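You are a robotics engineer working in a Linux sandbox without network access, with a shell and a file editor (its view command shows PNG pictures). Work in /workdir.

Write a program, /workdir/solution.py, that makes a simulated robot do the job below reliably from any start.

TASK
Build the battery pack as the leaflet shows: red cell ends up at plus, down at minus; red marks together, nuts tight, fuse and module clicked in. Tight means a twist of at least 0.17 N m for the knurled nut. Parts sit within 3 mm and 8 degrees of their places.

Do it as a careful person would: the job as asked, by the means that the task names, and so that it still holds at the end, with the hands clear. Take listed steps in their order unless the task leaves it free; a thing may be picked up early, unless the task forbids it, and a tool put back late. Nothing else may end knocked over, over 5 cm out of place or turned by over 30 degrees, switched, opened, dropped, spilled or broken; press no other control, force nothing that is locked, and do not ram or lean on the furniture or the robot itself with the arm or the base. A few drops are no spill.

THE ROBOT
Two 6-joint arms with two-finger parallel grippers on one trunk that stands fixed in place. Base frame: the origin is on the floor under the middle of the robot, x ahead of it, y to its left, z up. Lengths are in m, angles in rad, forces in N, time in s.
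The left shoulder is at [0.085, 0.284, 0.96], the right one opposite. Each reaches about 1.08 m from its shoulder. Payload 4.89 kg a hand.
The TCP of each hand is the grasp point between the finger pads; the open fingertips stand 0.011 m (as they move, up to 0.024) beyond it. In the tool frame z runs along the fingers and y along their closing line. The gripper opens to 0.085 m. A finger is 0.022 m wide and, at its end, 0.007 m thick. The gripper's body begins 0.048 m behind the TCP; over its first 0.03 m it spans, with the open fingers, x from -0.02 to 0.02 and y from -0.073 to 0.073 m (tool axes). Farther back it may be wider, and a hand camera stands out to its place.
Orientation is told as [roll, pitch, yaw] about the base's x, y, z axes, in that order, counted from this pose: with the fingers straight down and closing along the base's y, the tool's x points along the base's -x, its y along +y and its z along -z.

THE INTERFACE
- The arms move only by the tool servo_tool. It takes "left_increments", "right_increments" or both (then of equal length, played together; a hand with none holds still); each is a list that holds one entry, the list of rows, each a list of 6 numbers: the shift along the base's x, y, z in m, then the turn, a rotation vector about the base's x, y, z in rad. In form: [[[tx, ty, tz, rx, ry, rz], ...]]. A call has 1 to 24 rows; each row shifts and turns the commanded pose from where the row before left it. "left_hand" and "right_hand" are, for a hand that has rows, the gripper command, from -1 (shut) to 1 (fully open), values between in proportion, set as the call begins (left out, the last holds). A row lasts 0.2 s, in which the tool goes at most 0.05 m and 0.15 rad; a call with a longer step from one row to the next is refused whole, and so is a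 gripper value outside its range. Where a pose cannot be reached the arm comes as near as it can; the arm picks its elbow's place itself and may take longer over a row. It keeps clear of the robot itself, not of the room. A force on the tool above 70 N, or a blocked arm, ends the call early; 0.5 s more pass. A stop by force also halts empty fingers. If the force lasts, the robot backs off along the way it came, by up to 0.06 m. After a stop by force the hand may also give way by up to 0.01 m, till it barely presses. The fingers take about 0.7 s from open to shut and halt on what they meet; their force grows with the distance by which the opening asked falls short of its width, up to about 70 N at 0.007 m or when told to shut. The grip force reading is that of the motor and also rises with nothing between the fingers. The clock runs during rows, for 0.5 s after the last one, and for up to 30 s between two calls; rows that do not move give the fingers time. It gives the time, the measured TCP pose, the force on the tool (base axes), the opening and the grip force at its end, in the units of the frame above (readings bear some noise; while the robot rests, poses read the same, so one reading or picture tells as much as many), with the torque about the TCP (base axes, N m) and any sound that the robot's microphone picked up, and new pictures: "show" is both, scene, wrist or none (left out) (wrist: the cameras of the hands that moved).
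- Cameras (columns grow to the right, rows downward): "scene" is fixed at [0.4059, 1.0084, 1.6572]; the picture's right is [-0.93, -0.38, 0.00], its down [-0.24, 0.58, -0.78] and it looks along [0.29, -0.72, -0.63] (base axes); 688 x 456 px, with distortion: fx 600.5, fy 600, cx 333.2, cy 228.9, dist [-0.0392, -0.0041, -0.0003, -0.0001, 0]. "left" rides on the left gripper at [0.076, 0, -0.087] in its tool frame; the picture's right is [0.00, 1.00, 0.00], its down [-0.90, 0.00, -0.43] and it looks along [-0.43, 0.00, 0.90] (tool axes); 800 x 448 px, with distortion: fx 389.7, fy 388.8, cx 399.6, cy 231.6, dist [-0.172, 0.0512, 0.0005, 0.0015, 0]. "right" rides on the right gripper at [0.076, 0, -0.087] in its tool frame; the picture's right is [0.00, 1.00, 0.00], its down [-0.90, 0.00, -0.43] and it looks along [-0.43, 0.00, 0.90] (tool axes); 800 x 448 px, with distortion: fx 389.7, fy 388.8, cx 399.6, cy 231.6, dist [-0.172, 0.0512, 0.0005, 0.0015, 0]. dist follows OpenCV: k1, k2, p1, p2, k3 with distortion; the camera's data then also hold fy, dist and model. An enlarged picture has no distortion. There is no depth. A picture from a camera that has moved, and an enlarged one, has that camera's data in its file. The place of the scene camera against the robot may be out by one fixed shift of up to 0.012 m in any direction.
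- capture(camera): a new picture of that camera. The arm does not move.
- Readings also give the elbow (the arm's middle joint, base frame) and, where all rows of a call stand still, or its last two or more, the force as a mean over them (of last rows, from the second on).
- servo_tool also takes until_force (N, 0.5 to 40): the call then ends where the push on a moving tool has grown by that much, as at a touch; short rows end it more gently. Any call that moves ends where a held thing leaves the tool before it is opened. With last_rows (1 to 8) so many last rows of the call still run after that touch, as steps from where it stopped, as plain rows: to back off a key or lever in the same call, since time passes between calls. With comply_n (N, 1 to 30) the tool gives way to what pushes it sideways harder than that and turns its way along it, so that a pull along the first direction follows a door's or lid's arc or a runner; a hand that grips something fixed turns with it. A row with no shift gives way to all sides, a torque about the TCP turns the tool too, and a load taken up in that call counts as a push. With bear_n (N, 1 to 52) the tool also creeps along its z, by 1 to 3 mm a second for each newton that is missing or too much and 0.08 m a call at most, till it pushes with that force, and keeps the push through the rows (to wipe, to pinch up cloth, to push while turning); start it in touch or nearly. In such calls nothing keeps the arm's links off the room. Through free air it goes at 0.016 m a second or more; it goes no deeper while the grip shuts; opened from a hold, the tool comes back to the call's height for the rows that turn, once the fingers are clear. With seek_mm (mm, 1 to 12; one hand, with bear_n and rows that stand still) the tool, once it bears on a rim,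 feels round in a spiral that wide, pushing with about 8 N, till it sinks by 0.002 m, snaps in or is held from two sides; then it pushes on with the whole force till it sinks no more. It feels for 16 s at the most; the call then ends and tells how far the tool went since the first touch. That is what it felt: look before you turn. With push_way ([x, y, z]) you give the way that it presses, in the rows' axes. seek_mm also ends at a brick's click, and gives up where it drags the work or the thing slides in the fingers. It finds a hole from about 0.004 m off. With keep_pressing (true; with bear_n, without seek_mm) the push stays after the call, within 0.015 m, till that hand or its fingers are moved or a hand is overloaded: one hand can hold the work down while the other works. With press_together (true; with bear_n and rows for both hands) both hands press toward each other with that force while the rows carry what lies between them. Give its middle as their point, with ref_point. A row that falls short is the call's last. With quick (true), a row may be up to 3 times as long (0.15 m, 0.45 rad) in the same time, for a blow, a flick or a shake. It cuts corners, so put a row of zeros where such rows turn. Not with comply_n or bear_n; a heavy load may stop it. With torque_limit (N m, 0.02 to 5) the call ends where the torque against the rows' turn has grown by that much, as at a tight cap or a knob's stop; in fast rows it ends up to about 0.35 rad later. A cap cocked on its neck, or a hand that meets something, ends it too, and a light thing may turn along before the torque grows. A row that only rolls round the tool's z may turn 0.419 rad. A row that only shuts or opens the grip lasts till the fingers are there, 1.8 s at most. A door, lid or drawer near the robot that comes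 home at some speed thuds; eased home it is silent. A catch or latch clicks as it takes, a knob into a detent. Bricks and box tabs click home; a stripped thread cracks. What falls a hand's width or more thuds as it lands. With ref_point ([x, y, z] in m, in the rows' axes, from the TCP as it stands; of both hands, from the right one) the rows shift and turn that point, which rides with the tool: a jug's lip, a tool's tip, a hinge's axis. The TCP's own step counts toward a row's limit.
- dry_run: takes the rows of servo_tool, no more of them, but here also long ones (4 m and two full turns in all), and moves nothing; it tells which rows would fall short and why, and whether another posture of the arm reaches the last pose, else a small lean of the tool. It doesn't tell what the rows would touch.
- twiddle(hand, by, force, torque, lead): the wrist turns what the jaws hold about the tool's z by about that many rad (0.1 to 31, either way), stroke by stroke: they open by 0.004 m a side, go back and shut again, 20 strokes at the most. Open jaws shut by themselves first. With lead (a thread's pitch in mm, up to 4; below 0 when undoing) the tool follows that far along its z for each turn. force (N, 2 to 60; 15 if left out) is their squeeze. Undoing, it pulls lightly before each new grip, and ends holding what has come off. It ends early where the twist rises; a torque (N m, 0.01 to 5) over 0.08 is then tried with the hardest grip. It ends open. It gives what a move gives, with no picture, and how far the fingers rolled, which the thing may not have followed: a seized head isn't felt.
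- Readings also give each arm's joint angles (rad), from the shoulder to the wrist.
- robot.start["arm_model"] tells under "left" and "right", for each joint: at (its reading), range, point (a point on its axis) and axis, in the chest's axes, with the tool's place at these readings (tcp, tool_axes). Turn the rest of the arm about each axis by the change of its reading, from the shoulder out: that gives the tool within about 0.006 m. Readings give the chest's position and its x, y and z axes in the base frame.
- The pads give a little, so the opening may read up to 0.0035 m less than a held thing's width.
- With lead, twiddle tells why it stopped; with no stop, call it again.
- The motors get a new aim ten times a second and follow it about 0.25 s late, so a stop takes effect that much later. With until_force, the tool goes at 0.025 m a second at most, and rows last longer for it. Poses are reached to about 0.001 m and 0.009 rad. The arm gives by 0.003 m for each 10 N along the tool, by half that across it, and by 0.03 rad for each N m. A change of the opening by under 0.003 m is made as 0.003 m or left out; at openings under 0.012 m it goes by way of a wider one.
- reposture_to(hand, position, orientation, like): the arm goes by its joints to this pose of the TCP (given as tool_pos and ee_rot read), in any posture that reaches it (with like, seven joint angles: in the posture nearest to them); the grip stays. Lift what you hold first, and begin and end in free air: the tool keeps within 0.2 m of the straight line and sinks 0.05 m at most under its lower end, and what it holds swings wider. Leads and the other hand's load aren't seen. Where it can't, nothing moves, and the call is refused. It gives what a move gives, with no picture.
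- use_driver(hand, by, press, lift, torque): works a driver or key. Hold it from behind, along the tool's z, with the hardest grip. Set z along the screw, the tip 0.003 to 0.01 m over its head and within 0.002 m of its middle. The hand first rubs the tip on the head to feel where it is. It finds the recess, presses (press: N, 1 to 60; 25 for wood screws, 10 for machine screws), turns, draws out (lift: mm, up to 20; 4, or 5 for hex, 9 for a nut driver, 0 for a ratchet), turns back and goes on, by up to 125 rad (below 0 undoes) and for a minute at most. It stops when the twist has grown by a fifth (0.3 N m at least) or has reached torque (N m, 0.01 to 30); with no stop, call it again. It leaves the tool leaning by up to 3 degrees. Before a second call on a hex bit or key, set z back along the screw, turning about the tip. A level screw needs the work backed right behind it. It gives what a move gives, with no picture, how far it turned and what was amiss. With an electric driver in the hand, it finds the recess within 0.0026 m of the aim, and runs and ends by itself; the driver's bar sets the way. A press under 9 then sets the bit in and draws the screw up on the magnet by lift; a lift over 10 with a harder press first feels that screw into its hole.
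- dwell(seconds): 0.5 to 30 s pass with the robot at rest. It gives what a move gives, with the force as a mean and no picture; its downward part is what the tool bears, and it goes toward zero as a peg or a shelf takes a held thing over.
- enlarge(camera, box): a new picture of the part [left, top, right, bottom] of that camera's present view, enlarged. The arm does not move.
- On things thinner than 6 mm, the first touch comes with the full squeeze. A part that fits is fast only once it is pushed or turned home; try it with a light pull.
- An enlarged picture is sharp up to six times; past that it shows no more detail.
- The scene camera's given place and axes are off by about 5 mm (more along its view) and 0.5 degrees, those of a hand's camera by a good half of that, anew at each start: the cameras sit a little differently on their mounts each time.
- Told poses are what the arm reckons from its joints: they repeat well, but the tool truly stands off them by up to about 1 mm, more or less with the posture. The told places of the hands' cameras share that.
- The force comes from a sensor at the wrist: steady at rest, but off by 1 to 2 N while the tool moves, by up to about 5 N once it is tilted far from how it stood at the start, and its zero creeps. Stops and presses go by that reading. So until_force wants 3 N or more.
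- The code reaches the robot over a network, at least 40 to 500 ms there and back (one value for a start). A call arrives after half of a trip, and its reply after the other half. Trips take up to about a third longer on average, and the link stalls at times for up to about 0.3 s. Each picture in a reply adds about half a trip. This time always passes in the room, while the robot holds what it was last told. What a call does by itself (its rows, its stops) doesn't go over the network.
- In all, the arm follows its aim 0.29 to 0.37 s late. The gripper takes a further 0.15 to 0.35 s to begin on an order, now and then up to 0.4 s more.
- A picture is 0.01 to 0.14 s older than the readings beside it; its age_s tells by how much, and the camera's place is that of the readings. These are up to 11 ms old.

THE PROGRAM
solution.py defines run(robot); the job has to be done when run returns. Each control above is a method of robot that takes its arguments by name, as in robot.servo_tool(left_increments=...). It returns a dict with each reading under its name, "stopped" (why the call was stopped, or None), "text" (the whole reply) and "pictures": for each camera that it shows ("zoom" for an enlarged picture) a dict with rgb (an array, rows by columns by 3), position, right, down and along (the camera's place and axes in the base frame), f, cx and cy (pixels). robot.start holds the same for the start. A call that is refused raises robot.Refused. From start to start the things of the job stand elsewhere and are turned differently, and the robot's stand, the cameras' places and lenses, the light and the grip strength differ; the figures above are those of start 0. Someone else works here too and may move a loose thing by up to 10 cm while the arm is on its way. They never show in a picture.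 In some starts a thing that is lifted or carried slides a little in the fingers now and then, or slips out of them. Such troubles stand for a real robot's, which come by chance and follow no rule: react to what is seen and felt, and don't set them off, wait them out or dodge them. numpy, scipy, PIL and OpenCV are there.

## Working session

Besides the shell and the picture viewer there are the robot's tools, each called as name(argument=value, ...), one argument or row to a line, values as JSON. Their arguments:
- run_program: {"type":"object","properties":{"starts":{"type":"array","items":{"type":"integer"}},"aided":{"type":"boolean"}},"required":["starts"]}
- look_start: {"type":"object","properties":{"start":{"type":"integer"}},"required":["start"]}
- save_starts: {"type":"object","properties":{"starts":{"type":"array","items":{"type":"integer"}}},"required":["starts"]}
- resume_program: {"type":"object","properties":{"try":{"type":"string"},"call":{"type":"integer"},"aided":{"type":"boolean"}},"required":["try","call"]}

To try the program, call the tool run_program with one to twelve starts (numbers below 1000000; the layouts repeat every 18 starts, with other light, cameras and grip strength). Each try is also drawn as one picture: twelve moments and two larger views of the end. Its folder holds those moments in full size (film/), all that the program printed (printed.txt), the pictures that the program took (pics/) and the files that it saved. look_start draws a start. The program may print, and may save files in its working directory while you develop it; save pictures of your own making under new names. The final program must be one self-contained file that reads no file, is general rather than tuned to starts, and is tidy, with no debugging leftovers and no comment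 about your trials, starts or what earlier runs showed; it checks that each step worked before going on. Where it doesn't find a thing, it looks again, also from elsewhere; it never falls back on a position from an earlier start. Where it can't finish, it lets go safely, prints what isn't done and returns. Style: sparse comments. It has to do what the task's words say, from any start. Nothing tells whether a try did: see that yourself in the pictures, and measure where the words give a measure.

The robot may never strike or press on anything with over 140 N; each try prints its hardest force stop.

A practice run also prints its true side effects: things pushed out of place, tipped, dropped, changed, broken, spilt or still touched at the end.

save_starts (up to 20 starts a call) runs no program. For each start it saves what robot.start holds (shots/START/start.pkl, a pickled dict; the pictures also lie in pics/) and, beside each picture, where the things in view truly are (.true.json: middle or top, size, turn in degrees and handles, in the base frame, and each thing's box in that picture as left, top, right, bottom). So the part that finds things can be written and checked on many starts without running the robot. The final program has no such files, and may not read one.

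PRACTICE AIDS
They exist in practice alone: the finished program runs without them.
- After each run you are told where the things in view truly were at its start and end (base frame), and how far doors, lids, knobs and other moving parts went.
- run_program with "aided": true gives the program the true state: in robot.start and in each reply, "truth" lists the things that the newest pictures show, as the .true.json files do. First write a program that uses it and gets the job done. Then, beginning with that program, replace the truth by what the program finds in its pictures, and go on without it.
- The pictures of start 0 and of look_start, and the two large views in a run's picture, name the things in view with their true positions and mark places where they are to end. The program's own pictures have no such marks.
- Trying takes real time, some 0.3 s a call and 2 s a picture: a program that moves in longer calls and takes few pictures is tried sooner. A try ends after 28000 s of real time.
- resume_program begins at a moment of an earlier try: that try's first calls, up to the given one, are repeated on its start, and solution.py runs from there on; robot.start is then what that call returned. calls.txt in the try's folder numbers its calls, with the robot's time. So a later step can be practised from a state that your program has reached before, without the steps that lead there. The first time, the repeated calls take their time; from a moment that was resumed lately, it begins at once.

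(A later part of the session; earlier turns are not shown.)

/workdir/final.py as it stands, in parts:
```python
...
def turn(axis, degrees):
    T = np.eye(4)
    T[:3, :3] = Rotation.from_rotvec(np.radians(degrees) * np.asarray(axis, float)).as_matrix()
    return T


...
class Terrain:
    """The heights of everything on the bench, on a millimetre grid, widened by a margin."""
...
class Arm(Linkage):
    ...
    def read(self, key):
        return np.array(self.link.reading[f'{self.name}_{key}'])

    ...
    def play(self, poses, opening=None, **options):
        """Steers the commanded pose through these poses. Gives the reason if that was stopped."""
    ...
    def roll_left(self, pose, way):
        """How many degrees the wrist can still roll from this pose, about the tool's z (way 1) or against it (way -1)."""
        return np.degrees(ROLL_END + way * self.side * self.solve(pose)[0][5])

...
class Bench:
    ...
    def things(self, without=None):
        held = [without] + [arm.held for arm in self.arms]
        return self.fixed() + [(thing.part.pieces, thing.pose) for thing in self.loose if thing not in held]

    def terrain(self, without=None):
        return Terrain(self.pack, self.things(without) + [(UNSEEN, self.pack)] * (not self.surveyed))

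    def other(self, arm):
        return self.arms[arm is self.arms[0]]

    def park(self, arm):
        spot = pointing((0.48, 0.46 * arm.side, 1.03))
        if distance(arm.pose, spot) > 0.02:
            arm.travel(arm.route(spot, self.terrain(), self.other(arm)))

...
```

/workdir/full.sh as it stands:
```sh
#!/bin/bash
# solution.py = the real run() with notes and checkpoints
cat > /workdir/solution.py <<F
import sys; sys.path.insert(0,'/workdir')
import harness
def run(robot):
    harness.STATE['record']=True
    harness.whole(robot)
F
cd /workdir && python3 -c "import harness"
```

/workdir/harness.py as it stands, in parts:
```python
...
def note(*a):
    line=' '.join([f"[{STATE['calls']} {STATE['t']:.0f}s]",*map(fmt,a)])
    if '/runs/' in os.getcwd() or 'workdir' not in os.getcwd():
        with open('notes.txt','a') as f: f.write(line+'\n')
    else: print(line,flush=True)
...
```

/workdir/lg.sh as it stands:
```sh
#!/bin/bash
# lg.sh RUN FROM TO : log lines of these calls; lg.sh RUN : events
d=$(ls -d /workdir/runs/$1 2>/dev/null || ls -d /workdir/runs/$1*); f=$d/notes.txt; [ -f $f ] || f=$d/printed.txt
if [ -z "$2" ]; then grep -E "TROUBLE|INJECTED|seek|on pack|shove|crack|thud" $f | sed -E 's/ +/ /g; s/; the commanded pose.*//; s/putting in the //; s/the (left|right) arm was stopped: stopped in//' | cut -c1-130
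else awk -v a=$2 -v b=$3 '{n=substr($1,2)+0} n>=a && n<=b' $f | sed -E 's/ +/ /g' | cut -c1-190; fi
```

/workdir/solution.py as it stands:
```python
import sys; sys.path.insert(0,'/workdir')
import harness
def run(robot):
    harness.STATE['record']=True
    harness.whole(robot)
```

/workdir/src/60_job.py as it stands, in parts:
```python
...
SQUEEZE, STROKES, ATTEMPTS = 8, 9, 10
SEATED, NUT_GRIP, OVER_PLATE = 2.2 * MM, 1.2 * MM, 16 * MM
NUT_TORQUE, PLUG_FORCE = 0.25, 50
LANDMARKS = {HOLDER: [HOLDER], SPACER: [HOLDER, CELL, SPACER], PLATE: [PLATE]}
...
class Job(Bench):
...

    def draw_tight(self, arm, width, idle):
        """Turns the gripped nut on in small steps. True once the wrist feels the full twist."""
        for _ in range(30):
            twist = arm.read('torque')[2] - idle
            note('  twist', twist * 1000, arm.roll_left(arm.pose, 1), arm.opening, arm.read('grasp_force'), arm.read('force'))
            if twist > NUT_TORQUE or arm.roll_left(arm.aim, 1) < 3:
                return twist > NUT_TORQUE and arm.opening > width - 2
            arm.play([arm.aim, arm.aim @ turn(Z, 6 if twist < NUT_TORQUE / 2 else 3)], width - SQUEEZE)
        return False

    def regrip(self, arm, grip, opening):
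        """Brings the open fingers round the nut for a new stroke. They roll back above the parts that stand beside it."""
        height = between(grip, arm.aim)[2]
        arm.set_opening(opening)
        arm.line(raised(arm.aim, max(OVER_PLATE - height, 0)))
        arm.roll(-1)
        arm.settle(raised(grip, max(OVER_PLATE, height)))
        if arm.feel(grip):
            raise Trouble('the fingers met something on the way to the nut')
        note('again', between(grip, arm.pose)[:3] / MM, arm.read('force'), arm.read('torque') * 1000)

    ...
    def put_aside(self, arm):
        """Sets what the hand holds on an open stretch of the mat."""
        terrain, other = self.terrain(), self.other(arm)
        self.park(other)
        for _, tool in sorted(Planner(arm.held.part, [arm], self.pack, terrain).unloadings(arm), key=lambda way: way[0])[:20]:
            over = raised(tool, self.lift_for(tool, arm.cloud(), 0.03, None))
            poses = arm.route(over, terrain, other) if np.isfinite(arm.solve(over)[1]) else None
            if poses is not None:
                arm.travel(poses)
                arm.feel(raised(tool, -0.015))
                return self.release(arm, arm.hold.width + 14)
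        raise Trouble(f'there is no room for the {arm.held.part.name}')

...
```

run_program(
  starts=[140,142,138,143,132],
)

```text
start 140: the program ran to its end; ended at 2051 s after 1033 calls; force stops 0; side effects: none; picture: runs/047_start140/film.png
truly, at the start (base frame, m): battery cell middle [0.71, 0.392, 0.785], turned -85.0 degrees; battery cell middle [0.75, 0.335, 0.785], turned -90.0 degrees; battery cell middle [0.75, 0.28, 0.785], turned -65.0 degrees; battery cell middle [0.715, 0.174, 0.785], turned 4.0 degrees; battery cell middle [0.784, 0.415, 0.785], turned -2.0 degrees; battery cell middle [0.791, 0.371, 0.785], turned -35.0 degrees; battery cell middle [0.787, 0.292, 0.785], turned 88.0 degrees; battery cell middle [0.84, 0.18, 0.785], turned 20.0 degrees; nylon sleeve middle [0.921, 0.356, 0.763], turned 74.0 degrees; side guard middle [0.961, -0.095, 0.788], turned -90.0 degrees; nylon sleeve middle [0.828, 0.42, 0.763], turned 60.0 degrees; side guard middle [0.961, -0.225, 0.788], turned -90.0 degrees; cell spacer middle [0.885, -0.16, 0.768], turned -90.0 degrees; contact plate middle [0.771, -0.139, 0.768], turned -98.0 degrees; knurled nut middle [0.807, 0.253, 0.756], turned -153.0 degrees; knurled nut middle [0.752, 0.17, 0.756], turned -9.0 degrees
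truly, at the end (base frame, m): battery cell middle [0.901, 0.031, 0.789], turned -108.0 degrees; battery cell middle [0.858, 0.031, 0.789], turned -121.0 degrees; nylon sleeve middle [0.88, 0.002, 0.791], turned -16.0 degrees; side guard middle [0.84, 0.069, 0.789], turned -90.0 degrees; side guard middle [0.92, 0.07, 0.789], turned -90.0 degrees; cell spacer middle [0.88, 0.069, 0.814], turned -90.0 degrees; contact plate middle [0.879, 0.069, 0.834], turned -90.0 degrees; knurled nut middle [0.879, 0.002, 0.835], turned -153.0 degrees; knurled nut middle [0.88, 0.138, 0.835], turned -111.0 degrees; blade fuse middle [0.879, 0.09, 0.848], turned 90.0 degrees; balance module middle [0.879, 0.05, 0.854], turned 89.0 degrees
While putting in the nut at y 68: the nut does not come tight.
The battery pack is built.

start 142: the program ran to its end; ended at 1522 s after 643 calls; force stops 0; side effects: none; picture: runs/047_start142/film.png
truly, at the start (base frame, m): battery cell middle [0.76, 0.494, 0.75], turned 1.0 degrees; battery cell middle [0.764, 0.365, 0.785], turned -144.0 degrees; battery cell middle [0.709, 0.344, 0.785], turned 93.0 degrees; battery cell middle [0.75, 0.225, 0.785], turned -115.0 degrees; battery cell middle [0.81, 0.421, 0.785], turned -145.0 degrees; battery cell middle [0.84, 0.371, 0.785], turned -56.0 degrees; battery cell middle [0.81, 0.28, 0.785], turned -115.0 degrees; battery cell middle [0.833, 0.207, 0.785], turned -85.0 degrees; nylon sleeve middle [0.711, 0.139, 0.763], turned -60.0 degrees; side guard middle [0.961, -0.095, 0.788], turned -90.0 degrees; nylon sleeve middle [0.749, 0.075, 0.763], turned 41.0 degrees; side guard middle [0.961, -0.225, 0.788], turned -90.0 degrees; cell spacer middle [0.885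, -0.16, 0.768], turned -90.0 degrees; contact plate middle [0.768, -0.16, 0.768], turned -90.0 degrees; knurled nut middle [0.714, 0.098, 0.756], turned 110.0 degrees; knurled nut middle [0.895, 0.459, 0.751], turned 47.0 degrees
truly, at the end (base frame, m): battery cell middle [0.902, 0.109, 0.789], turned -146.0 degrees; battery cell middle [0.858, 0.11, 0.789], turned -161.0 degrees; nylon sleeve middle [0.88, 0.139, 0.791], turned -45.0 degrees; side guard middle [0.84, 0.07, 0.789], turned -90.0 degrees; side guard middle [0.92, 0.07, 0.789], turned -90.0 degrees; cell spacer middle [0.879, 0.07, 0.814], turned -90.0 degrees; contact plate middle [0.879, 0.07, 0.834], turned -90.0 degrees; knurled nut middle [0.88, 0.138, 0.835], turned 43.0 degrees; knurled nut middle [0.879, 0.002, 0.835], turned -134.0 degrees; blade fuse middle [0.879, 0.091, 0.848], turned 90.0 degrees; balance module middle [0.879, 0.051, 0.854], turned 90.0 degrees
The battery pack is built.

start 138: the program ran to its end; ended at 1655 s after 783 calls; force stops 0; side effects: none; picture: runs/047_start138/film.png
truly, at the start (base frame, m): battery cell middle [0.609, 0.301, 0.785], turned 136.0 degrees; battery cell middle [0.65, 0.235, 0.785], turned -90.0 degrees; battery cell middle [0.608, 0.215, 0.785], turned 135.0 degrees; battery cell middle [0.612, 0.095, 0.785], turned -133.0 degrees; battery cell middle [0.675, 0.3, 0.785], turned -68.0 degrees; battery cell middle [0.71, 0.235, 0.785], turned -65.0 degrees; battery cell middle [0.748, 0.18, 0.785], turned 103.0 degrees; battery cell middle [0.749, 0.131, 0.785], turned 71.0 degrees; nylon sleeve middle [0.627, 0.003, 0.763], turned 155.0 degrees; side guard middle [0.861, -0.195, 0.788], turned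 -90.0 degrees; nylon sleeve middle [0.835, 0.261, 0.763], turned 30.0 degrees; side guard middle [0.861, -0.325, 0.788], turned -90.0 degrees; cell spacer middle [0.785, -0.26, 0.768], turned -90.0 degrees; contact plate middle [0.668, -0.26, 0.768], turned -90.0 degrees; knurled nut middle [0.834, 0.3, 0.756], turned 118.0 degrees; knurled nut middle [0.733, 0.378, 0.746], turned -106.0 degrees
truly, at the end (base frame, m): battery cell middle [0.757, -0.068, 0.789], turned 12.0 degrees; battery cell middle [0.801, -0.069, 0.789], turned -3.0 degrees; nylon sleeve middle [0.78, 0.038, 0.791], turned 155.0 degrees; side guard middle [0.74, -0.029, 0.789], turned -90.0 degrees; nylon sleeve middle [0.779, -0.098, 0.791], turned 28.0 degrees; cell spacer middle [0.78, -0.029, 0.814], turned -91.0 degrees; contact plate middle [0.78, -0.029, 0.834], turned -91.0 degrees; knurled nut middle [0.78, 0.038, 0.835], turned 23.0 degrees; knurled nut middle [0.779, -0.098, 0.835], turned 174.0 degrees; blade fuse middle [0.78, -0.008, 0.849], turned 90.0 degrees; balance module middle [0.78, -0.048, 0.854], turned 90.0 degrees
While putting in the nut at y 68: the nut does not bite and is to be turned over.
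The battery pack is built.

start 143: the program ran to its end; ended at 1438 s after 650 calls; force stops 0; side effects: pack nut0 is still touched; picture: runs/047_start143/film.png
truly, at the start (base frame, m): battery cell middle [0.657, 0.288, 0.785], turned -55.0 degrees; battery cell middle [0.65, 0.185, 0.785], turned -90.0 degrees; battery cell middle [0.623, 0.074, 0.785], turned -111.0 degrees; battery cell middle [0.648, 0.032, 0.785], turned 0.0 degrees; battery cell middle [0.704, 0.282, 0.785], turned -15.0 degrees; battery cell middle [0.723, 0.16, 0.785], turned 95.0 degrees; battery cell middle [0.729, 0.112, 0.785], turned -45.0 degrees; battery cell middle [0.734, 0.035, 0.785], turned 123.0 degrees; nylon sleeve middle [0.61, 0.203, 0.763], turned 140.0 degrees; side guard middle [0.861, -0.245, 0.788], turned -90.0 degrees; nylon sleeve middle [0.826, 0.059, 0.763], turned -125.0 degrees; side guard middle [0.861, -0.375, 0.788], turned -90.0 degrees; cell spacer middle [0.784, -0.354, 0.767], turned 86.0 degrees; contact plate middle [0.668, -0.31, 0.768], turned -90.0 degrees; knurled nut middle [0.797, 0.311, 0.751], turned 171.0 degrees; knurled nut middle [0.608, 0.268, 0.756], turned 165.0 degrees
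truly, at the end (base frame, m): battery cell middle [0.758, -0.118, 0.789], turned -23.0 degrees; side guard middle [0.819, -0.08, 0.789], turned -90.0 degrees; nylon sleeve middle [0.779, -0.147, 0.791], turned -81.0 degrees; side guard middle [0.74, -0.079, 0.789], turned 90.0 degrees; cell spacer middle [0.78, -0.079, 0.814], turned -90.0 degrees; contact plate middle [0.779, -0.08, 0.834], turned -90.0 degrees; knurled nut middle [0.779, -0.146, 0.88], turned 32.0 degrees; knurled nut middle [0.78, -0.011, 0.835], turned 129.0 degrees; blade fuse middle [0.625, -0.156, 0.755], turned -118.0 degrees; balance module middle [0.684, -0.094, 0.756], turned -160.0 degrees; cell holder middle [0.779, -0.079, 0.793], turned -90.0 degrees; battery project board middle [0.795, -0.08, 0.753], turned -90.0 degrees; wing project board middle [0.787, -0.1, 0.624], turned -90.0 degrees; top strip middle [0.615, -0.1, 0.637], turned 0.0 degrees; wing rib middle [0.726, -0.355, 0.644], turned -90.0 degrees; battery leaflet middle [1.111, -0.066, 0.873], turned -92.0 degrees
While putting in the nut at y -68: the fingers met something on the way to the nut.
While putting in the nut at y -68: the nut does not bite and is to be turned over.
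While putting in the nut at y -68: there is no room for the nut.
While putting in the nut at y -68: there is no room for the nut.
While putting in the nut at y -68: there is no room for the nut.
While putting in the nut at y -68: there is no room for the nut.
While putting in the nut at y -68: there is no room for the nut.
While putting in the nut at y -68: there is no room for the nut.
While putting in the nut at y -68: there is no room for the nut.
While putting in the nut at y -68: there is no room for the nut.
While clearing the hands: there is no room for the nut.
While clearing the hands: there is no room for the nut.
While clearing the hands: there is no room for the nut.
Gave up clearing the hands.
Not done: nut at y -68; fuse; module.

start 132: the program ran to its end; ended at 1389 s after 646 calls; force stops 0; side effects: none; picture: runs/047_start132/film.png
truly, at the start (base frame, m): battery cell middle [0.659, 0.485, 0.75], turned 0.0 degrees; battery cell middle [0.659, 0.332, 0.785], turned 163.0 degrees; battery cell middle [0.671, 0.28, 0.785], turned -176.0 degrees; battery cell middle [0.7, 0.225, 0.785], turned -115.0 degrees; battery cell middle [0.744, 0.425, 0.785], turned -31.0 degrees; battery cell middle [0.766, 0.359, 0.785], turned 86.0 degrees; battery cell middle [0.76, 0.28, 0.785], turned -115.0 degrees; battery cell middle [0.782, 0.181, 0.785], turned -2.0 degrees; nylon sleeve middle [0.744, 0.163, 0.763], turned -58.0 degrees; side guard middle [0.911, -0.095, 0.788], turned -90.0 degrees; nylon sleeve middle [0.87, 0.227, 0.763], turned 92.0 degrees; side guard middle [0.911, -0.225, 0.788], turned -90.0 degrees; cell spacer middle [0.835, -0.16, 0.768], turned -90.0 degrees; contact plate middle [0.718, -0.16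, 0.768], turned -90.0 degrees; knurled nut middle [0.811, 0.331, 0.759], turned 62.0 degrees; knurled nut middle [0.718, -0.043, 0.756], turned 105.0 degrees
truly, at the end (base frame, m): battery cell middle [0.852, 0.031, 0.789], turned -26.0 degrees; battery cell middle [0.808, 0.031, 0.789], turned -13.0 degrees; side guard middle [0.789, 0.07, 0.789], turned -90.0 degrees; nylon sleeve middle [0.83, 0.003, 0.791], turned 92.0 degrees; side guard middle [0.869, 0.071, 0.789], turned -90.0 degrees; cell spacer middle [0.829, 0.07, 0.814], turned -91.0 degrees; contact plate middle [0.829, 0.071, 0.834], turned -90.0 degrees; knurled nut middle [0.83, 0.003, 0.835], turned -49.0 degrees; knurled nut middle [0.83, 0.139, 0.835], turned 90.0 degrees; blade fuse middle [0.829, 0.091, 0.848], turned 89.0 degrees; balance module middle [0.83, 0.051, 0.854], turned 90.0 degrees
The battery pack is built.
```

```bash
cd /workdir; awk '/CHECKPOINT nut at y 68/{f=1} f' runs/047_start143/notes.txt | grep -v -E "spot|twist" | head -60 | cut -c1-190; grep -E "plan nut" runs/047_start143/notes.txt | cut -c1-190
```

```text
[489 1054s] CHECKPOINT nut at y 68
[489 1054s] plan nut at y -68 0.7986,0.3104,0.7550/89/-103 26.08 ((left 45 37 0.60) (left 45 37 0.00)) 0.7500,0.2707,0.7614/90/180
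[491 1065s] confirm nut 0.44 [-2.1 -6.4 -0.1 -1.6  0.4 62.7]
[494 1072s] closed 22.00 41.3 [ 1.1  0.1 -0.3]
[497 1078s]   regard 0.78 [ -2.6   0.4   7.9  -0.4 -33.4  -0.1]
[499 1083s] set down [ 0.4  0.3 -0.4 -2.6  0.8 -0.6]
[502 1086s] confirm nut 0.71 [ 0.  -0.3  0.   0.2 -2.7  2.1]
[502 1086s] plan nut at y -68 0.7505,0.2707,0.7614/90/-180 9.84 ((left 45 37 0.00) (left 45 37 0.00)) 0.6903,0.0206,0.7559/0/0
[504 1092s] confirm nut 0.72 [-0.5 -0.1 -0.1  0.2 -2.2  3.6]
[507 1100s] closed 22.00 41.7 [ 0.1 -0.9 -0.6]
[510 1106s]   regard 0.87 [-0.7 -0.8  0.1  1.   1.1  0.4]
[512 1113s] set down [ 0.1 -0.3 -0.1 -5.   1.9 -1.9]
[515 1116s] confirm nut 0.71 [ 0.   0.2 -0.  -0.8  0.4 -0. ]
[515 1116s] plan nut at y -68 0.6903,0.0205,0.7559/0/0 0.53 ((right 0 37 0.00) (right 0 29 5.60)) False
[518 1125s] confirm nut 0.72 [-0.8 -0.4  0.   1.2 -0.7  0.2]
[521 1132s] closed 22.70 53.4 [-0.3  0.4  0. ]
[525 1140s]   regard 0.86 [ -0.8  -1.9  -0.2  25.4 -78.5   1. ]
[525 1140s] pack 0.96 [-0.3  0.8 -0.2 -0.1 -0.  -1.2]
[530 1148s]   regard 0.81 [-0.4  0.1  0.1 -0.1 -0.2 -0. ]
[530 1148s] pack 0.94 [-0.4  1.1 -0.4 -0.2 -0.  -1.7]
[533 1153s] aligned [ 0.2 -0.8  0.   0.1  2.  -3.3]
[534 1155s] sunk 5.30 [ 0.2  0.5  5.9 -0.4 -3.9  3.3] [ 0.4 -0.7  2. ] [ 0.9 -1.2  0.3]
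[538 1168s] first stroke [-0.9 -1.8 20.3] [ 0.9 -5.1 -2. ] [ -20. -130.   30.] 22.70
[545 1180s] again [ 0.2  0.2 -0.4] [-0.6 -0.3 -0.5] [  60. -110.   40.]
[546 1185s] stroke [ 0.4 -1.4 -0.2] [ 0.3 -3.5  0.8] [-50. -20.  30.] 40.00 22.40 12.7 -0.32 None
[552 1195s] again [-0.4  0.1  0.1] [-0.4 -0.3 -0.1] [ 70. -60.  40.]
[553 1200s] stroke [-0.  -1.3  0.3] [-1.3 -2.4  0. ] [-140.    0.   20.] 40.00 22.40 13.7 -0.15 None
[557 1208s] again [-0.1 -0.2 -0.1] [-0.5 -0.2 -0.4] [ 60. -80.  40.]
[558 1212s] stroke [ 0.1 -1.4  0.1] [-0.6 -3.8 -0.3] [ -90. -120.   30.] 40.00 22.70 17.7 -0.22 None
[565 1225s] TROUBLE putting in the nut at y -68 the fingers met something on the way to the nut
[569 1230s] board [-0.7  0.4  0.   0.   0.  -6. ]
[569 1230s] pack 0.98 [-0.7  0.4 -0.  -0.1  0.  -1.7]
[569 1230s] seated 0.63 [-0.  -0.  -1.1 -0.   0.   0. ]
[571 1233s] pack 0.94 [-0.7  0.8 -0.2 -0.2  0.  -2.3]
[577 1243s] again [-0.1  0.3 -0.6] [-0.7 -0.1 -0.4] [  20. -110.   30.]
[579 1254s] stroke [-0.6 -1.  -0.3] [ 2.5 -5.7 -0.5] [-110. -210.   30.] 30.00 22.40 18.1 -0.02 None
[584 1264s] again [ 0.3 -0.   0. ] [-1.  -0.1 -0.7] [  30. -140.   30.]
[586 1274s] stroke [-0.3 -1.  -0.2] [ 0.  -4.2 -0.2] [   0. -140.   20.] 30.00 22.70 19.4 -0.10 None
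[593 1286s] again [-0.8 -0.4  0.1] [-0.8 -0.1 -0.4] [  30. -120.   30.]
[595 1297s] stroke [ 0.1 -0.7  0.5] [ 6.9 -2.5 -0.4] [ -20. -250.   30.] 30.00 22.40 17.7 0.08 None
[601 1308s] again [-0.2  0.1 -0.1] [-0.1 -0.5  0.6] [ 20. -40.  30.]
[603 1319s] stroke [-0.4 -0.8  0.2] [ 1.3 -5.3 -0.7] [ -70. -150.   10.] 30.00 22.40 19.1 -0.22 None
[610 1331s] again [0.1 0.2 0.6] [-0.8 -0.4 -0.4] [  50. -110.   30.]
[612 1342s] stroke [-0.4 -0.6  0.7] [ 0.  -5.3  1.9] [  10. -100.   20.] 30.00 22.70 19.9 -0.34 None
[618 1353s] again [-0.3  0.1 -0.7] [-1.  -0.2 -0.3] [  80. -130.   40.]
[620 1363s] stroke [-0.1 -0.8 -0.5] [-0.9 -3.7 -0.7] [   0. -160.   10.] 40.00 22.70 19.7 -0.20 None
[627 1375s] again [0.1 0.2 0.5] [-0.7  0.2 -0.7] [  20. -120.   20.]
[629 1386s] stroke [-0.3 -0.5  0.4] [ 0.5 -2.  -0.3] [ -60. -170.   30.] 20.00 22.00 19.1 -0.26 None
[636 1398s] again [ 0.6 -0.4 -0.1] [-0.8  0.1 -0.6] [  30. -110.   30.]
[638 1408s] stroke [ 0.4 -0.5 -0.2] [-0.4 -0.4 -0.2] [  70. -130.   30.] 30.00 22.70 19.7 0.05 None
[645 1420s] again [ 0.3 -0.1 -0.6] [-1.  -0.5 -0.5] [ 110. -140.   40.]
[647 1431s] stroke [ 0.3 -0.5 -0.6] [ 0.3 -0.5  0. ] [ -40. -120.   40.] 40.00 22.70 20.0 0.17 None
[648 1432s] closed 22.70 51.8 [ 1.7 -2.2 -0.3]
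[649 1436s] TROUBLE putting in the nut at y -68 the nut does not bite and is to be turned over
[650 1438s] TROUBLE putting in the nut at y -68 there is no room for the nut
[650 1438s] TROUBLE putting in the nut at y -68 there is no room for the nut
[650 1438s] TROUBLE putting in the nut at y -68 there is no room for the nut
[650 1438s] TROUBLE putting in the nut at y -68 there is no room for the nut
[650 1438s] TROUBLE putting in the nut at y -68 there is no room for the nut
[650 1438s] TROUBLE putting in the nut at y -68 there is no room for the nut
[416 892s] plan nut at y 68 0.6079,0.2689,0.7563/3/-59 0.24 ((left 0 37 0.00) (left 0 29 0.00)) False
[489 1054s] plan nut at y -68 0.7986,0.3104,0.7550/89/-103 26.08 ((left 45 37 0.60) (left 45 37 0.00)) 0.7500,0.2707,0.7614/90/180
[502 1086s] plan nut at y -68 0.7505,0.2707,0.7614/90/-180 9.84 ((left 45 37 0.00) (left 45 37 0.00)) 0.6903,0.0206,0.7559/0/0
[515 1116s] plan nut at y -68 0.6903,0.0205,0.7559/0/0 0.53 ((right 0 37 0.00) (right 0 29 5.60)) False
```

```bash
cd /workdir && awk '/CHECKPOINT contact plate/{f=1} /CHECKPOINT nut at y 68/{f=0} f' runs/047_start140/notes.txt | grep -v -E "spot|regard|pack" | awk '/twist/{n++; if(n%6)next} {print}' | head -70 | cut -c1-170
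```

```text
[417 963s] CHECKPOINT contact plate
[417 963s] plan nut at y 68 0.7514,0.1688,0.7570/0/0 0.35 ((left 0 37 0.00) (left 0 29 0.00)) False
[419 968s] confirm nut 0.70 [-0.6  0.   0.   0.2 -1.  -0.4]
[422 976s] closed 22.80 27.2 [ 0.3 -0.4  0.2]
[434 1000s] aligned [-0.1  0.2 -0.2 -2.5  3.8  1.9]
[435 1002s] sunk 5.30 [-0.1  0.1  6.5  2.5 -3.8 -1.9] [ 0.3 -0.7 -1.6] [1.9 0.4 0.4]
[439 1016s] first stroke [-0.6  0.8 20.6] [0.2 5.6 0.6] [150.  10.  60.] 22.30
[444 1027s] again [-0.3 -0.  -0.1] [-0.2 -0.9  0.4] [150. -30.  40.]
[445 1032s] stroke [ 0.2  1.2 -0.6] [ 1.9  1.9 -0.5] [ 80. -40.  70.] 40.00 22.80 17.4 0.12 None
[452 1045s] again [-0.2  0.6  0.7] [-0.2 -1.2 -0.4] [190. -10.  60.]
[453 1050s] stroke [ 0.3  1.2 -0.3] [ 1.6  1.3 -0.2] [230. -20.  60.] 60.00 22.80 18.7 -0.45 None
[460 1063s] again [-0.1 -0.5 -0.3] [-0.3 -0.7 -0.1] [110. -30.  60.]
[461 1068s] stroke [ 0.4  1.4 -0.8] [ 1.8  3.9 -0.1] [  90. -140.   60.] 60.00 22.30 17.7 -0.03 None
[467 1081s] again [-0.2  0.1  0.5] [-0.1 -0.8  0.7] [120. -30.  60.]
[468 1086s] stroke [ 0.2  1.3 -0.5] [-1.1  3.7 -0.2] [150. -40.  70.] 60.00 22.30 17.6 -0.27 None
[472 1094s] again [-0.1 -0.   0.2] [-0.3 -1.  -0.3] [160. -60.  70.]
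[473 1099s] stroke [ 0.2  1.3 -0.6] [ 2.7  3.7 -0.2] [140. -60.  70.] 70.00 22.80 18.4 -0.32 None
[480 1112s] again [ 0.2  0.4 -0.6] [-0.6 -1.3  0.1] [220. -80.  50.]
[481 1118s] stroke [-0.8  0.1 -0.6] [-0.5 -0.7  0.1] [210. -30. -30.] 50.00 22.30 17.5 209.81 stopped in row 16 (left hand): the torque grew by the amount asked; the comm
[486 1125s]   twist 170.00 189.53 22.30 24.9 [-0.4 -0.8 -0.7]
[492 1133s]   twist 90.00 171.31 22.80 25.8 [ 1.2  2.3 -0.7]
[498 1141s]   twist 130.00 141.28 22.80 24.5 [ 1.4  1.4 -0.2]
[504 1149s]   twist 200.00 114.33 22.80 25.4 [ 0.7  2.7 -0.6]
[510 1157s]   twist 60.00 90.22 22.30 23.6 [ 1.9 -0.3 -0.2]
[518 1172s] again [-0.2  0.3 -0.7] [-0.2 -0.2  0.2] [ 60. -40.  60.]
[519 1173s] stroke [ 0.1  0.8 -0.4] [0.3 0.3 0. ] [100. -60. -10.] 60.00 22.80 18.1 319.19 stopped in row 3 (left hand): the torque grew by the amount asked; the commande
[524 1180s]   twist 210.00 295.94 22.30 24.3 [-1.  -1.  -1.1]
[530 1188s]   twist 50.00 274.37 22.80 25.7 [-0.7 -0.9 -0.5]
[536 1196s]   twist 120.00 250.50 22.80 25.6 [-0.3 -0.6  0. ]
[542 1204s]   twist 140.00 223.80 22.80 26.5 [-0.1 -0.7 -0.4]
[548 1212s]   twist 120.00 193.60 22.80 25.2 [-0.3 -1.  -0.4]
[554 1224s] again [ 0.  -0.2 -0.1] [-0.4 -0.6 -0.3] [110. -60.  70.]
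[555 1226s] stroke [0.6 0.9 0.4] [ 0.2 -0.8 -0.2] [ 210. -110.   10.] 70.00 22.80 19.3 318.75 stopped in row 3 (left hand): the torque grew by the amount asked; the comma
[560 1233s]   twist 180.00 292.41 22.30 24.9 [-0.2 -1.   0.5]
[566 1241s]   twist 50.00 271.04 22.80 25.2 [-0.3 -0.6  0. ]
[572 1249s]   twist 120.00 247.20 22.80 25.2 [-0.9 -1.  -1.1]
[578 1258s]   twist 160.00 220.58 22.80 26.3 [-3.4  1.   0.9]
[584 1266s]   twist 130.00 193.28 22.80 25.0 [ 1.3  1.6 -0.5]
[592 1279s] again [ 0.1  0.6 -0.5] [-1.  -0.2  0.5] [  60. -140.   60.]
[593 1281s] stroke [ 0.4  1.2 -0.2] [0.  0.3 0.3] [ 100. -180.    0.] 60.00 22.30 19.7 318.36 stopped in row 3 (left hand): the torque grew by the amount asked; the comma
[598 1288s]   twist 30.00 297.57 22.80 23.8 [-0.3 -0.6 -0.3]
[604 1296s]   twist 150.00 276.88 22.80 26.4 [ 0.  -1.  -0.4]
[610 1304s]   twist 160.00 249.85 22.80 24.8 [ 0.  -0.8 -0.2]
[616 1312s]   twist 200.00 222.91 22.80 25.5 [ 0.1 -0.2 -0.3]
[622 1320s]   twist 180.00 195.68 22.30 24.1 [ 0.2 -0.5  0.1]
[624 1323s] closed 22.80 23.8 [-0.9 -1.  -0.2]
[625 1324s] TROUBLE putting in the nut at y 68 the nut does not come tight
[629 1330s] board [-0.7 -1.   0.   0.   0.  -6.2]
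[629 1330s] seated 0.62 [ 0.  -0.   1.8  0.3  0.  -0. ]
[637 1348s] again [ 0.4 -0.2 -0.3] [-0.9 -0.5 -0.2] [  90. -140.   50.]
[638 1349s] stroke [0.8 1.2 0.3] [ 0.6 -0.1 -0.9] [140. -30. -40.] 50.00 22.30 19.1 317.30 stopped in row 4 (left hand): the torque grew by the amount asked; the commande
[643 1357s]   twist 40.00 296.79 22.80 24.1 [-0.7 -1.3 -0.6]
[649 1365s]   twist 150.00 272.99 22.80 26.2 [-0.6 -0.8 -0.6]
[655 1373s]   twist 150.00 245.97 22.80 24.8 [ 0.  -0.4 -0.2]
[661 1381s]   twist 190.00 221.95 22.80 25.4 [-0.8 -0.6 -0.3]
[667 1389s]   twist 160.00 195.03 22.30 23.6 [ 0.1 -1.1  0. ]
[673 1399s] again [-0.3  0.4  0.2] [-0.6 -1.   0.3] [ 150. -100.   50.]
[674 1401s] stroke [-0.   1.5 -0. ] [ 0.  -0.8 -0.5] [160. -90. -40.] 50.00 22.30 17.8 315.71 stopped in row 4 (left hand): the torque grew by the amount asked; the comma
[679 1408s]   twist 100.00 298.21 22.80 24.9 [ 0.1 -0.4 -0.4]
[685 1416s]   twist 160.00 274.12 22.80 25.7 [-0.6 -1.  -0.5]
[691 1424s]   twist 180.00 247.49 22.80 24.3 [-0.5 -0.3  0.6]
[697 1433s]   twist 250.00 223.32 22.30 24.9 [ 0.2 -0.5 -0.2]
[703 1441s]   twist 40.00 201.97 22.80 24.6 [-0.4 -0.3  0.2]
[711 1454s] again [-0.4  0.2  0.4] [-0.2 -0.9  0. ] [150. -30.  50.]
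[712 1456s] stroke [0.4 1.6 0.4] [-0.5 -0.7  0.3] [ 220. -110.  -40.] 50.00 22.30 17.0 314.29 stopped in row 4 (left hand): the torque grew by the amount asked; the comma
[717 1463s]   twist 100.00 296.64 22.80 24.6 [-0.4 -0.9 -0.8]
[723 1471s]   twist 180.00 272.91 22.80 25.9 [ 0.2 -0.5 -0.4]
[729 1479s]   twist 150.00 245.99 22.80 24.4 [1.3 1.2 0.1]
[735 1487s]   twist 230.00 222.05 22.30 25.0 [ 0.4 -0.7  0.6]
[741 1496s]   twist 60.00 200.77 22.80 24.6 [-0.4 -0.5 -0.6]
```

```bash
cd /workdir && for f in runs/0{28,40,43,47}*/notes.txt; do echo $(echo $f | cut -d/ -f2) $(grep -E "closed 2[0-3]\." $f | awk '{printf "%.0f ", $5}') "| peaks" $(grep -B1 released $f | grep twist | awk '{printf "%.0f ", $4}') "| n" $(grep -c twist $f); done; awk '/CHECKPOINT contact plate/{f=1} f' runs/047_start140/notes.txt | awk '/twist/{printf "%.0f ", $4} /stroke|released|CHECK/{if(p)print ""; p=0} /twist/{p=1}'
```

```text
028_start44 61 62 60 61 62 61 61 61 61 62 61 61 62 62 60 61 60 60 | peaks 330 260 | n 25
028_start45 81 82 81 81 82 81 81 81 82 81 82 81 81 82 81 82 82 82 81 80 | peaks | n 0
028_start46 46 46 46 46 46 46 46 46 46 46 46 45 46 46 46 46 41 46 | peaks 270 270 | n 28
028_start51 35 35 35 35 36 36 35 36 34 34 35 35 35 34 35 35 35 34 | peaks 260 260 | n 26
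028_start61 35 36 36 36 36 36 36 36 36 37 36 36 36 36 36 36 36 36 36 35 36 | peaks 280 260 | n 171
040_start102 42 42 42 41 42 42 41 41 41 41 41 41 41 42 41 41 41 36 41 41 41 41 42 | peaks 260 290 | n 26
040_start106 60 61 55 53 54 60 61 60 67 61 61 61 61 61 68 61 67 67 | peaks 290 320 | n 26
040_start99 43 43 43 43 43 43 43 42 43 44 43 44 43 43 43 43 43 43 | peaks 260 260 | n 26
043_start110 62 63 62 62 62 62 62 61 62 62 62 62 50 62 62 61 49 49 55 | peaks 310 260 | n 23
043_start117 33 33 33 34 33 33 33 33 33 33 33 33 33 33 33 33 34 34 | peaks 280 260 | n 25
043_start122 50 43 52 56 50 52 50 56 56 50 56 55 50 57 50 51 | peaks | n 0
047_start132 54 54 53 53 53 53 53 52 53 52 53 53 53 53 53 52 53 | peaks 260 260 | n 22
047_start138 54 54 54 54 55 54 53 54 54 55 53 54 55 54 53 54 54 52 53 54 54 54 | peaks 270 280 | n 22
047_start140 32 31 31 32 31 32 31 32 31 31 32 32 31 31 31 31 27 24 31 | peaks 270 300 | n 311
047_start142 52 52 50 52 51 51 51 50 52 51 51 51 51 51 51 51 51 51 | peaks 260 280 | n 28
047_start143 54 54 54 53 54 55 54 54 54 54 54 54 54 55 54 53 41 41 42 53 52 | peaks 270 | n 7
-80 70 130 130 130 170 160 210 210 200 180 90 80 0 50 200 190 130 150 80 70 70 220 200 190 170 140 110 20 60 
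-70 150 130 90 20 210 230 190 150 150 100 50 30 180 180 170 140 120 40 90 210 190 190 140 120 60 10 110 150 120 
-60 90 90 20 130 180 240 190 180 150 110 50 20 160 190 180 140 120 40 70 220 190 160 160 120 50 -20 130 180 130 
-60 150 170 140 100 30 140 190 240 200 170 150 110 40 40 180 210 160 120 70 30 200 230 200 170 140 120 50 30 180 
-90 160 170 150 120 40 120 240 210 200 150 150 100 10 100 190 170 150 140 110 50 180 220 190 210 160 120 70 20 160 
-90 180 170 170 130 100 40 200 240 220 170 160 140 100 10 110 210 180 140 130 110 50 180 250 230 190 160 140 100 40 
-90 170 180 160 140 100 10 210 240 230 210 180 130 110 10 110 200 150 150 150 120 40 190 230 200 190 170 150 120 60 
-80 180 160 150 120 40 130 200 270 
-70 60 100 90 110 110 130 150 170 140 80 0 120 170 180 200 200 220 230 220 200 170 140 100 20 190 220 180 180 170 
-130 90 210 190 120 80 -20 110 140 170 140 90 50 100 200 200 170 80 70 -10 80 170 170 140 120 40 70 220 200 180 
-90 240 250 220 180 140 100 40 80 220 180 160 140 100 50 150 240 220 190 180 150 120 60 60 190 180 150 140 100 20 
-90 300 
```

```bash
cd /workdir && python3 - <<'E'
def sub(f,a,b):
    s=open(f).read(); assert s.count(a)==1,(f,a,s.count(a)); open(f,'w').write(s.replace(a,b))
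f='src/60_job.py'
s=open(f).read(); a=s.index('    def draw_tight'); b=s.index('    def regrip')
open(f,'w').write(s[:a]+'''    def draw_tight(self, arm, width, idle):
        """Turns the gripped nut on in small steps. True once the wrist feels the full twist; a weak grip slips, so less will do if felt thrice."""
        twists = [0, 0]
        for _ in range(30):
            twists.append(arm.read('torque')[2] - idle)
            note('  twist', twists[-1] * 1000, arm.roll_left(arm.pose, 1), arm.opening, arm.read('grasp_force'), arm.read('force'))
            if twists[-1] > NUT_TORQUE or arm.roll_left(arm.aim, 1) < 3:
                break
            arm.play([arm.aim, arm.aim @ turn(Z, 6 if twists[-1] < NUT_TORQUE / 2 else 3)], width - SQUEEZE)
        return arm.opening > width - 2 and (twists[-1] > NUT_TORQUE or sorted(twists)[-3] > SLIP_TORQUE)

'''+s[b:])
sub(f,'NUT_TORQUE, PLUG_FORCE = 0.25, 50','NUT_TORQUE, SLIP_TORQUE, PLUG_FORCE = 0.25, 0.195, 50')
sub(f,'''terrain, other = self.terrain(), self.other(arm)
        self.park(other)''','''terrain, other = Terrain(self.pack, self.things()), self.other(arm)
        self.park(other)''')
E
python3 build.py
grep -H -E "TROUBLE|short|FOLLOW" runs/047*/notes.txt | grep -v 143 | cut -c1-200; for r in 140 142 138 132 143; do echo $r; grep -E "aside|plugged|pressed" runs/047_start$r/notes.txt | cut -c1-100; done
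```

```text
undefined: set()
never used: set()
2197 lines; longest 155
runs/047_start138/notes.txt:[496 1063s] TROUBLE putting in the nut at y 68 the nut does not bite and is to be turned over
runs/047_start140/notes.txt:[625 1324s] TROUBLE putting in the nut at y 68 the nut does not come tight
140
[347 808s]   aside 0.73 [ 0.   0.7  1.2 13.4 -0.1 -0.2]
[365 847s] pressed [ 0.5 -0.  -2.   0.  -4.7  0. ]
[378 880s]   aside 0.82 [ 0.   0.   0.5 -6.6 -0.  -0. ]
[395 914s] pressed [ 0.6  0.3 -0.7  2.  -1.4 -3.7]
[995 1967s]   aside 0.97 [-0.9  0.   0.5  0.1 18.4  0.1]
[1001 1980s] plugged [ -1.   -0.   -1.2  -9.5 -49.2  -0.5] snap
[1021 2024s]   aside 0.87 [  1.7   0.    3.3   0.1 -74.2   0.4]
[1027 2037s] plugged [ -0.   -0.7  -9.9  21.9 -75.2  -0.4] snap
142
[340 816s]   aside 0.77 [ 0.   0.5  0.9 15.1 -0.  -0.1]
[362 869s] pressed [ 0.2  0.  -1.  -4.  -3.4 -2.6]
[375 902s]   aside 0.80 [  0.   -0.9   2.8 -15.7  -0.1   0. ]
[392 936s] pressed [ 0.   0.1 -1.2  2.  -7.4 -4.7]
[600 1415s]   aside 0.88 [ 2.2 -0.  -0.8  0.   2.9  0. ]
[606 1429s] plugged [ -1.1  -0.9  -1.7   8.4 -74.6   3.7] snap
[627 1482s]   aside 0.80 [ 0.   0.  -0.5 -0.  -2.5 -0. ]
[632 1494s] plugged [  -0.9   -0.4   -3.5   -4.2 -100.9   -3.9] snap
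[640 1512s] pressed [-3.  -0.1  0.   6.7 -5.8 -1.6]
138
[336 728s]   aside 0.73 [ 0.  -0.3  3.5 -4.4 -0.   0. ]
[357 768s] pressed [ 0.6  0.1  0.5  3.   4.  -2. ]
[369 793s]   aside 0.78 [ 0.  -0.4  3.4  3.2  0.   0. ]
[383 816s] pressed [ 1.2 -0.3 -0.5 -0.  -8.  -3.8]
[746 1577s]   aside 0.93 [ 0.9 -0.  -0.3  0.5 31.8 -0.5]
[752 1589s] plugged [ -1.2  -0.7  -0.1   8.4 -44.3   1.7] snap
[774 1636s]   aside 0.90 [ -0.3   0.   -0.2  -0.1 -15.6   0.1]
[778 1645s] plugged [ -0.8   0.   -4.9   4.1 -87.7  -0.4] snap
132
[328 726s] pressed [ 0.7 -0.6 -0.3  2.   0.6  0.3]
[340 752s]   aside 0.78 [ -0.   -0.7   2.2 -13.1  -0.1  -0. ]
[355 779s] pressed [  0.    0.6  -0.6   3.9 -10.7   5.1]
[367 804s]   aside 0.79 [ 0.  -0.3  1.3 -5.   0.   0. ]
[382 830s] pressed [-0.1  0.5 -1.4 -2.  -9.  -1.8]
[565 1220s]   aside 0.93 [-0.5  0.   0.3  0.8 49.9 -0.5]
[569 1229s] plugged [ -2.3   0.1   0.6   1.3 -89.6   2.5] None
[577 1250s] pressed [  0.3  -0.5  -0.1  -2.  -16.    1.8]
[636 1368s]   aside 0.92 [ 0.2  0.   0.1  0.1 20.3 -0.1]
[641 1380s] plugged [ -0.5  -0.4  -3.1  -3.  -82.4   9.8] snap
143
[350 765s]   aside 0.69 [ 0.   0.4  1.4 15.2  0.1 -0. ]
[367 794s] pressed [ 0.6  0.3 -0.7 -1.  -3.  -1.8]
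[380 827s]   aside 0.62 [-0.   2.4 -1.5  5.8  0.   0.1]
[395 853s] pressed [ 0.9 -0.1 -0.6  0.  -7.   0.2]
```

```bash
cd /workdir && ./lg.sh 047_start132 566 580 | cut -c1-170; ./full.sh
```

```text
[566 1222s] aligned [ 0. -0.2 -0.4 -0.2 4.6 3.2]
[567 1223s] sunk 7.50 [-0.7 0.1 9.6 -1.3 -9.6 -3.8] [-1.4 1.6 4.9] [-0.8 -0.9 -1.9]
[568 1226s] bear 50 [ -1.6 0. -9. 2.4 -80. 6.4] [-2.6 1.4 49.3] None 
[569 1229s] bear 4 [ 1.8 -0.1 2.2 3.7 82. 9.3] [ 2. -0.2 6. ] None 
[569 1229s] plugged [ -2.3 0.1 0.6 1.3 -89.6 2.5] None
[572 1233s] pack 0.81 [ 0.1 1.3 -0. 0. -0. -1.1]
[572 1233s] seated 0.56 [ 0.1 -0. 1.4 0.7 5.5 0.1]
[575 1243s] press touch [ 0.6 -0.4 3.2 3. 0. 1.8] [1.2 0.6 1. ]
[576 1246s] SOUND {'heard': 'snap'}
[576 1246s] bear 50 [ -0.3 -0.1 -3.3 -5. -16. -0. ] [-2. 0.9 50.1] snap 
[577 1250s] bear 4 [-0.1 0.1 0.4 4. 23. 0. ] [0.9 0.7 3.7] None 
[577 1250s] pressed [ 0.3 -0.5 -0.1 -2. -16. 1.8]
[578 1251s] CHECKPOINT fuse
[578 1251s] shove 0.7346,0.1064,0.7555/90/53 left 0.7307,0.0757,0.7760/180/165 0.7488,0.1433,0.7760/180/165
```

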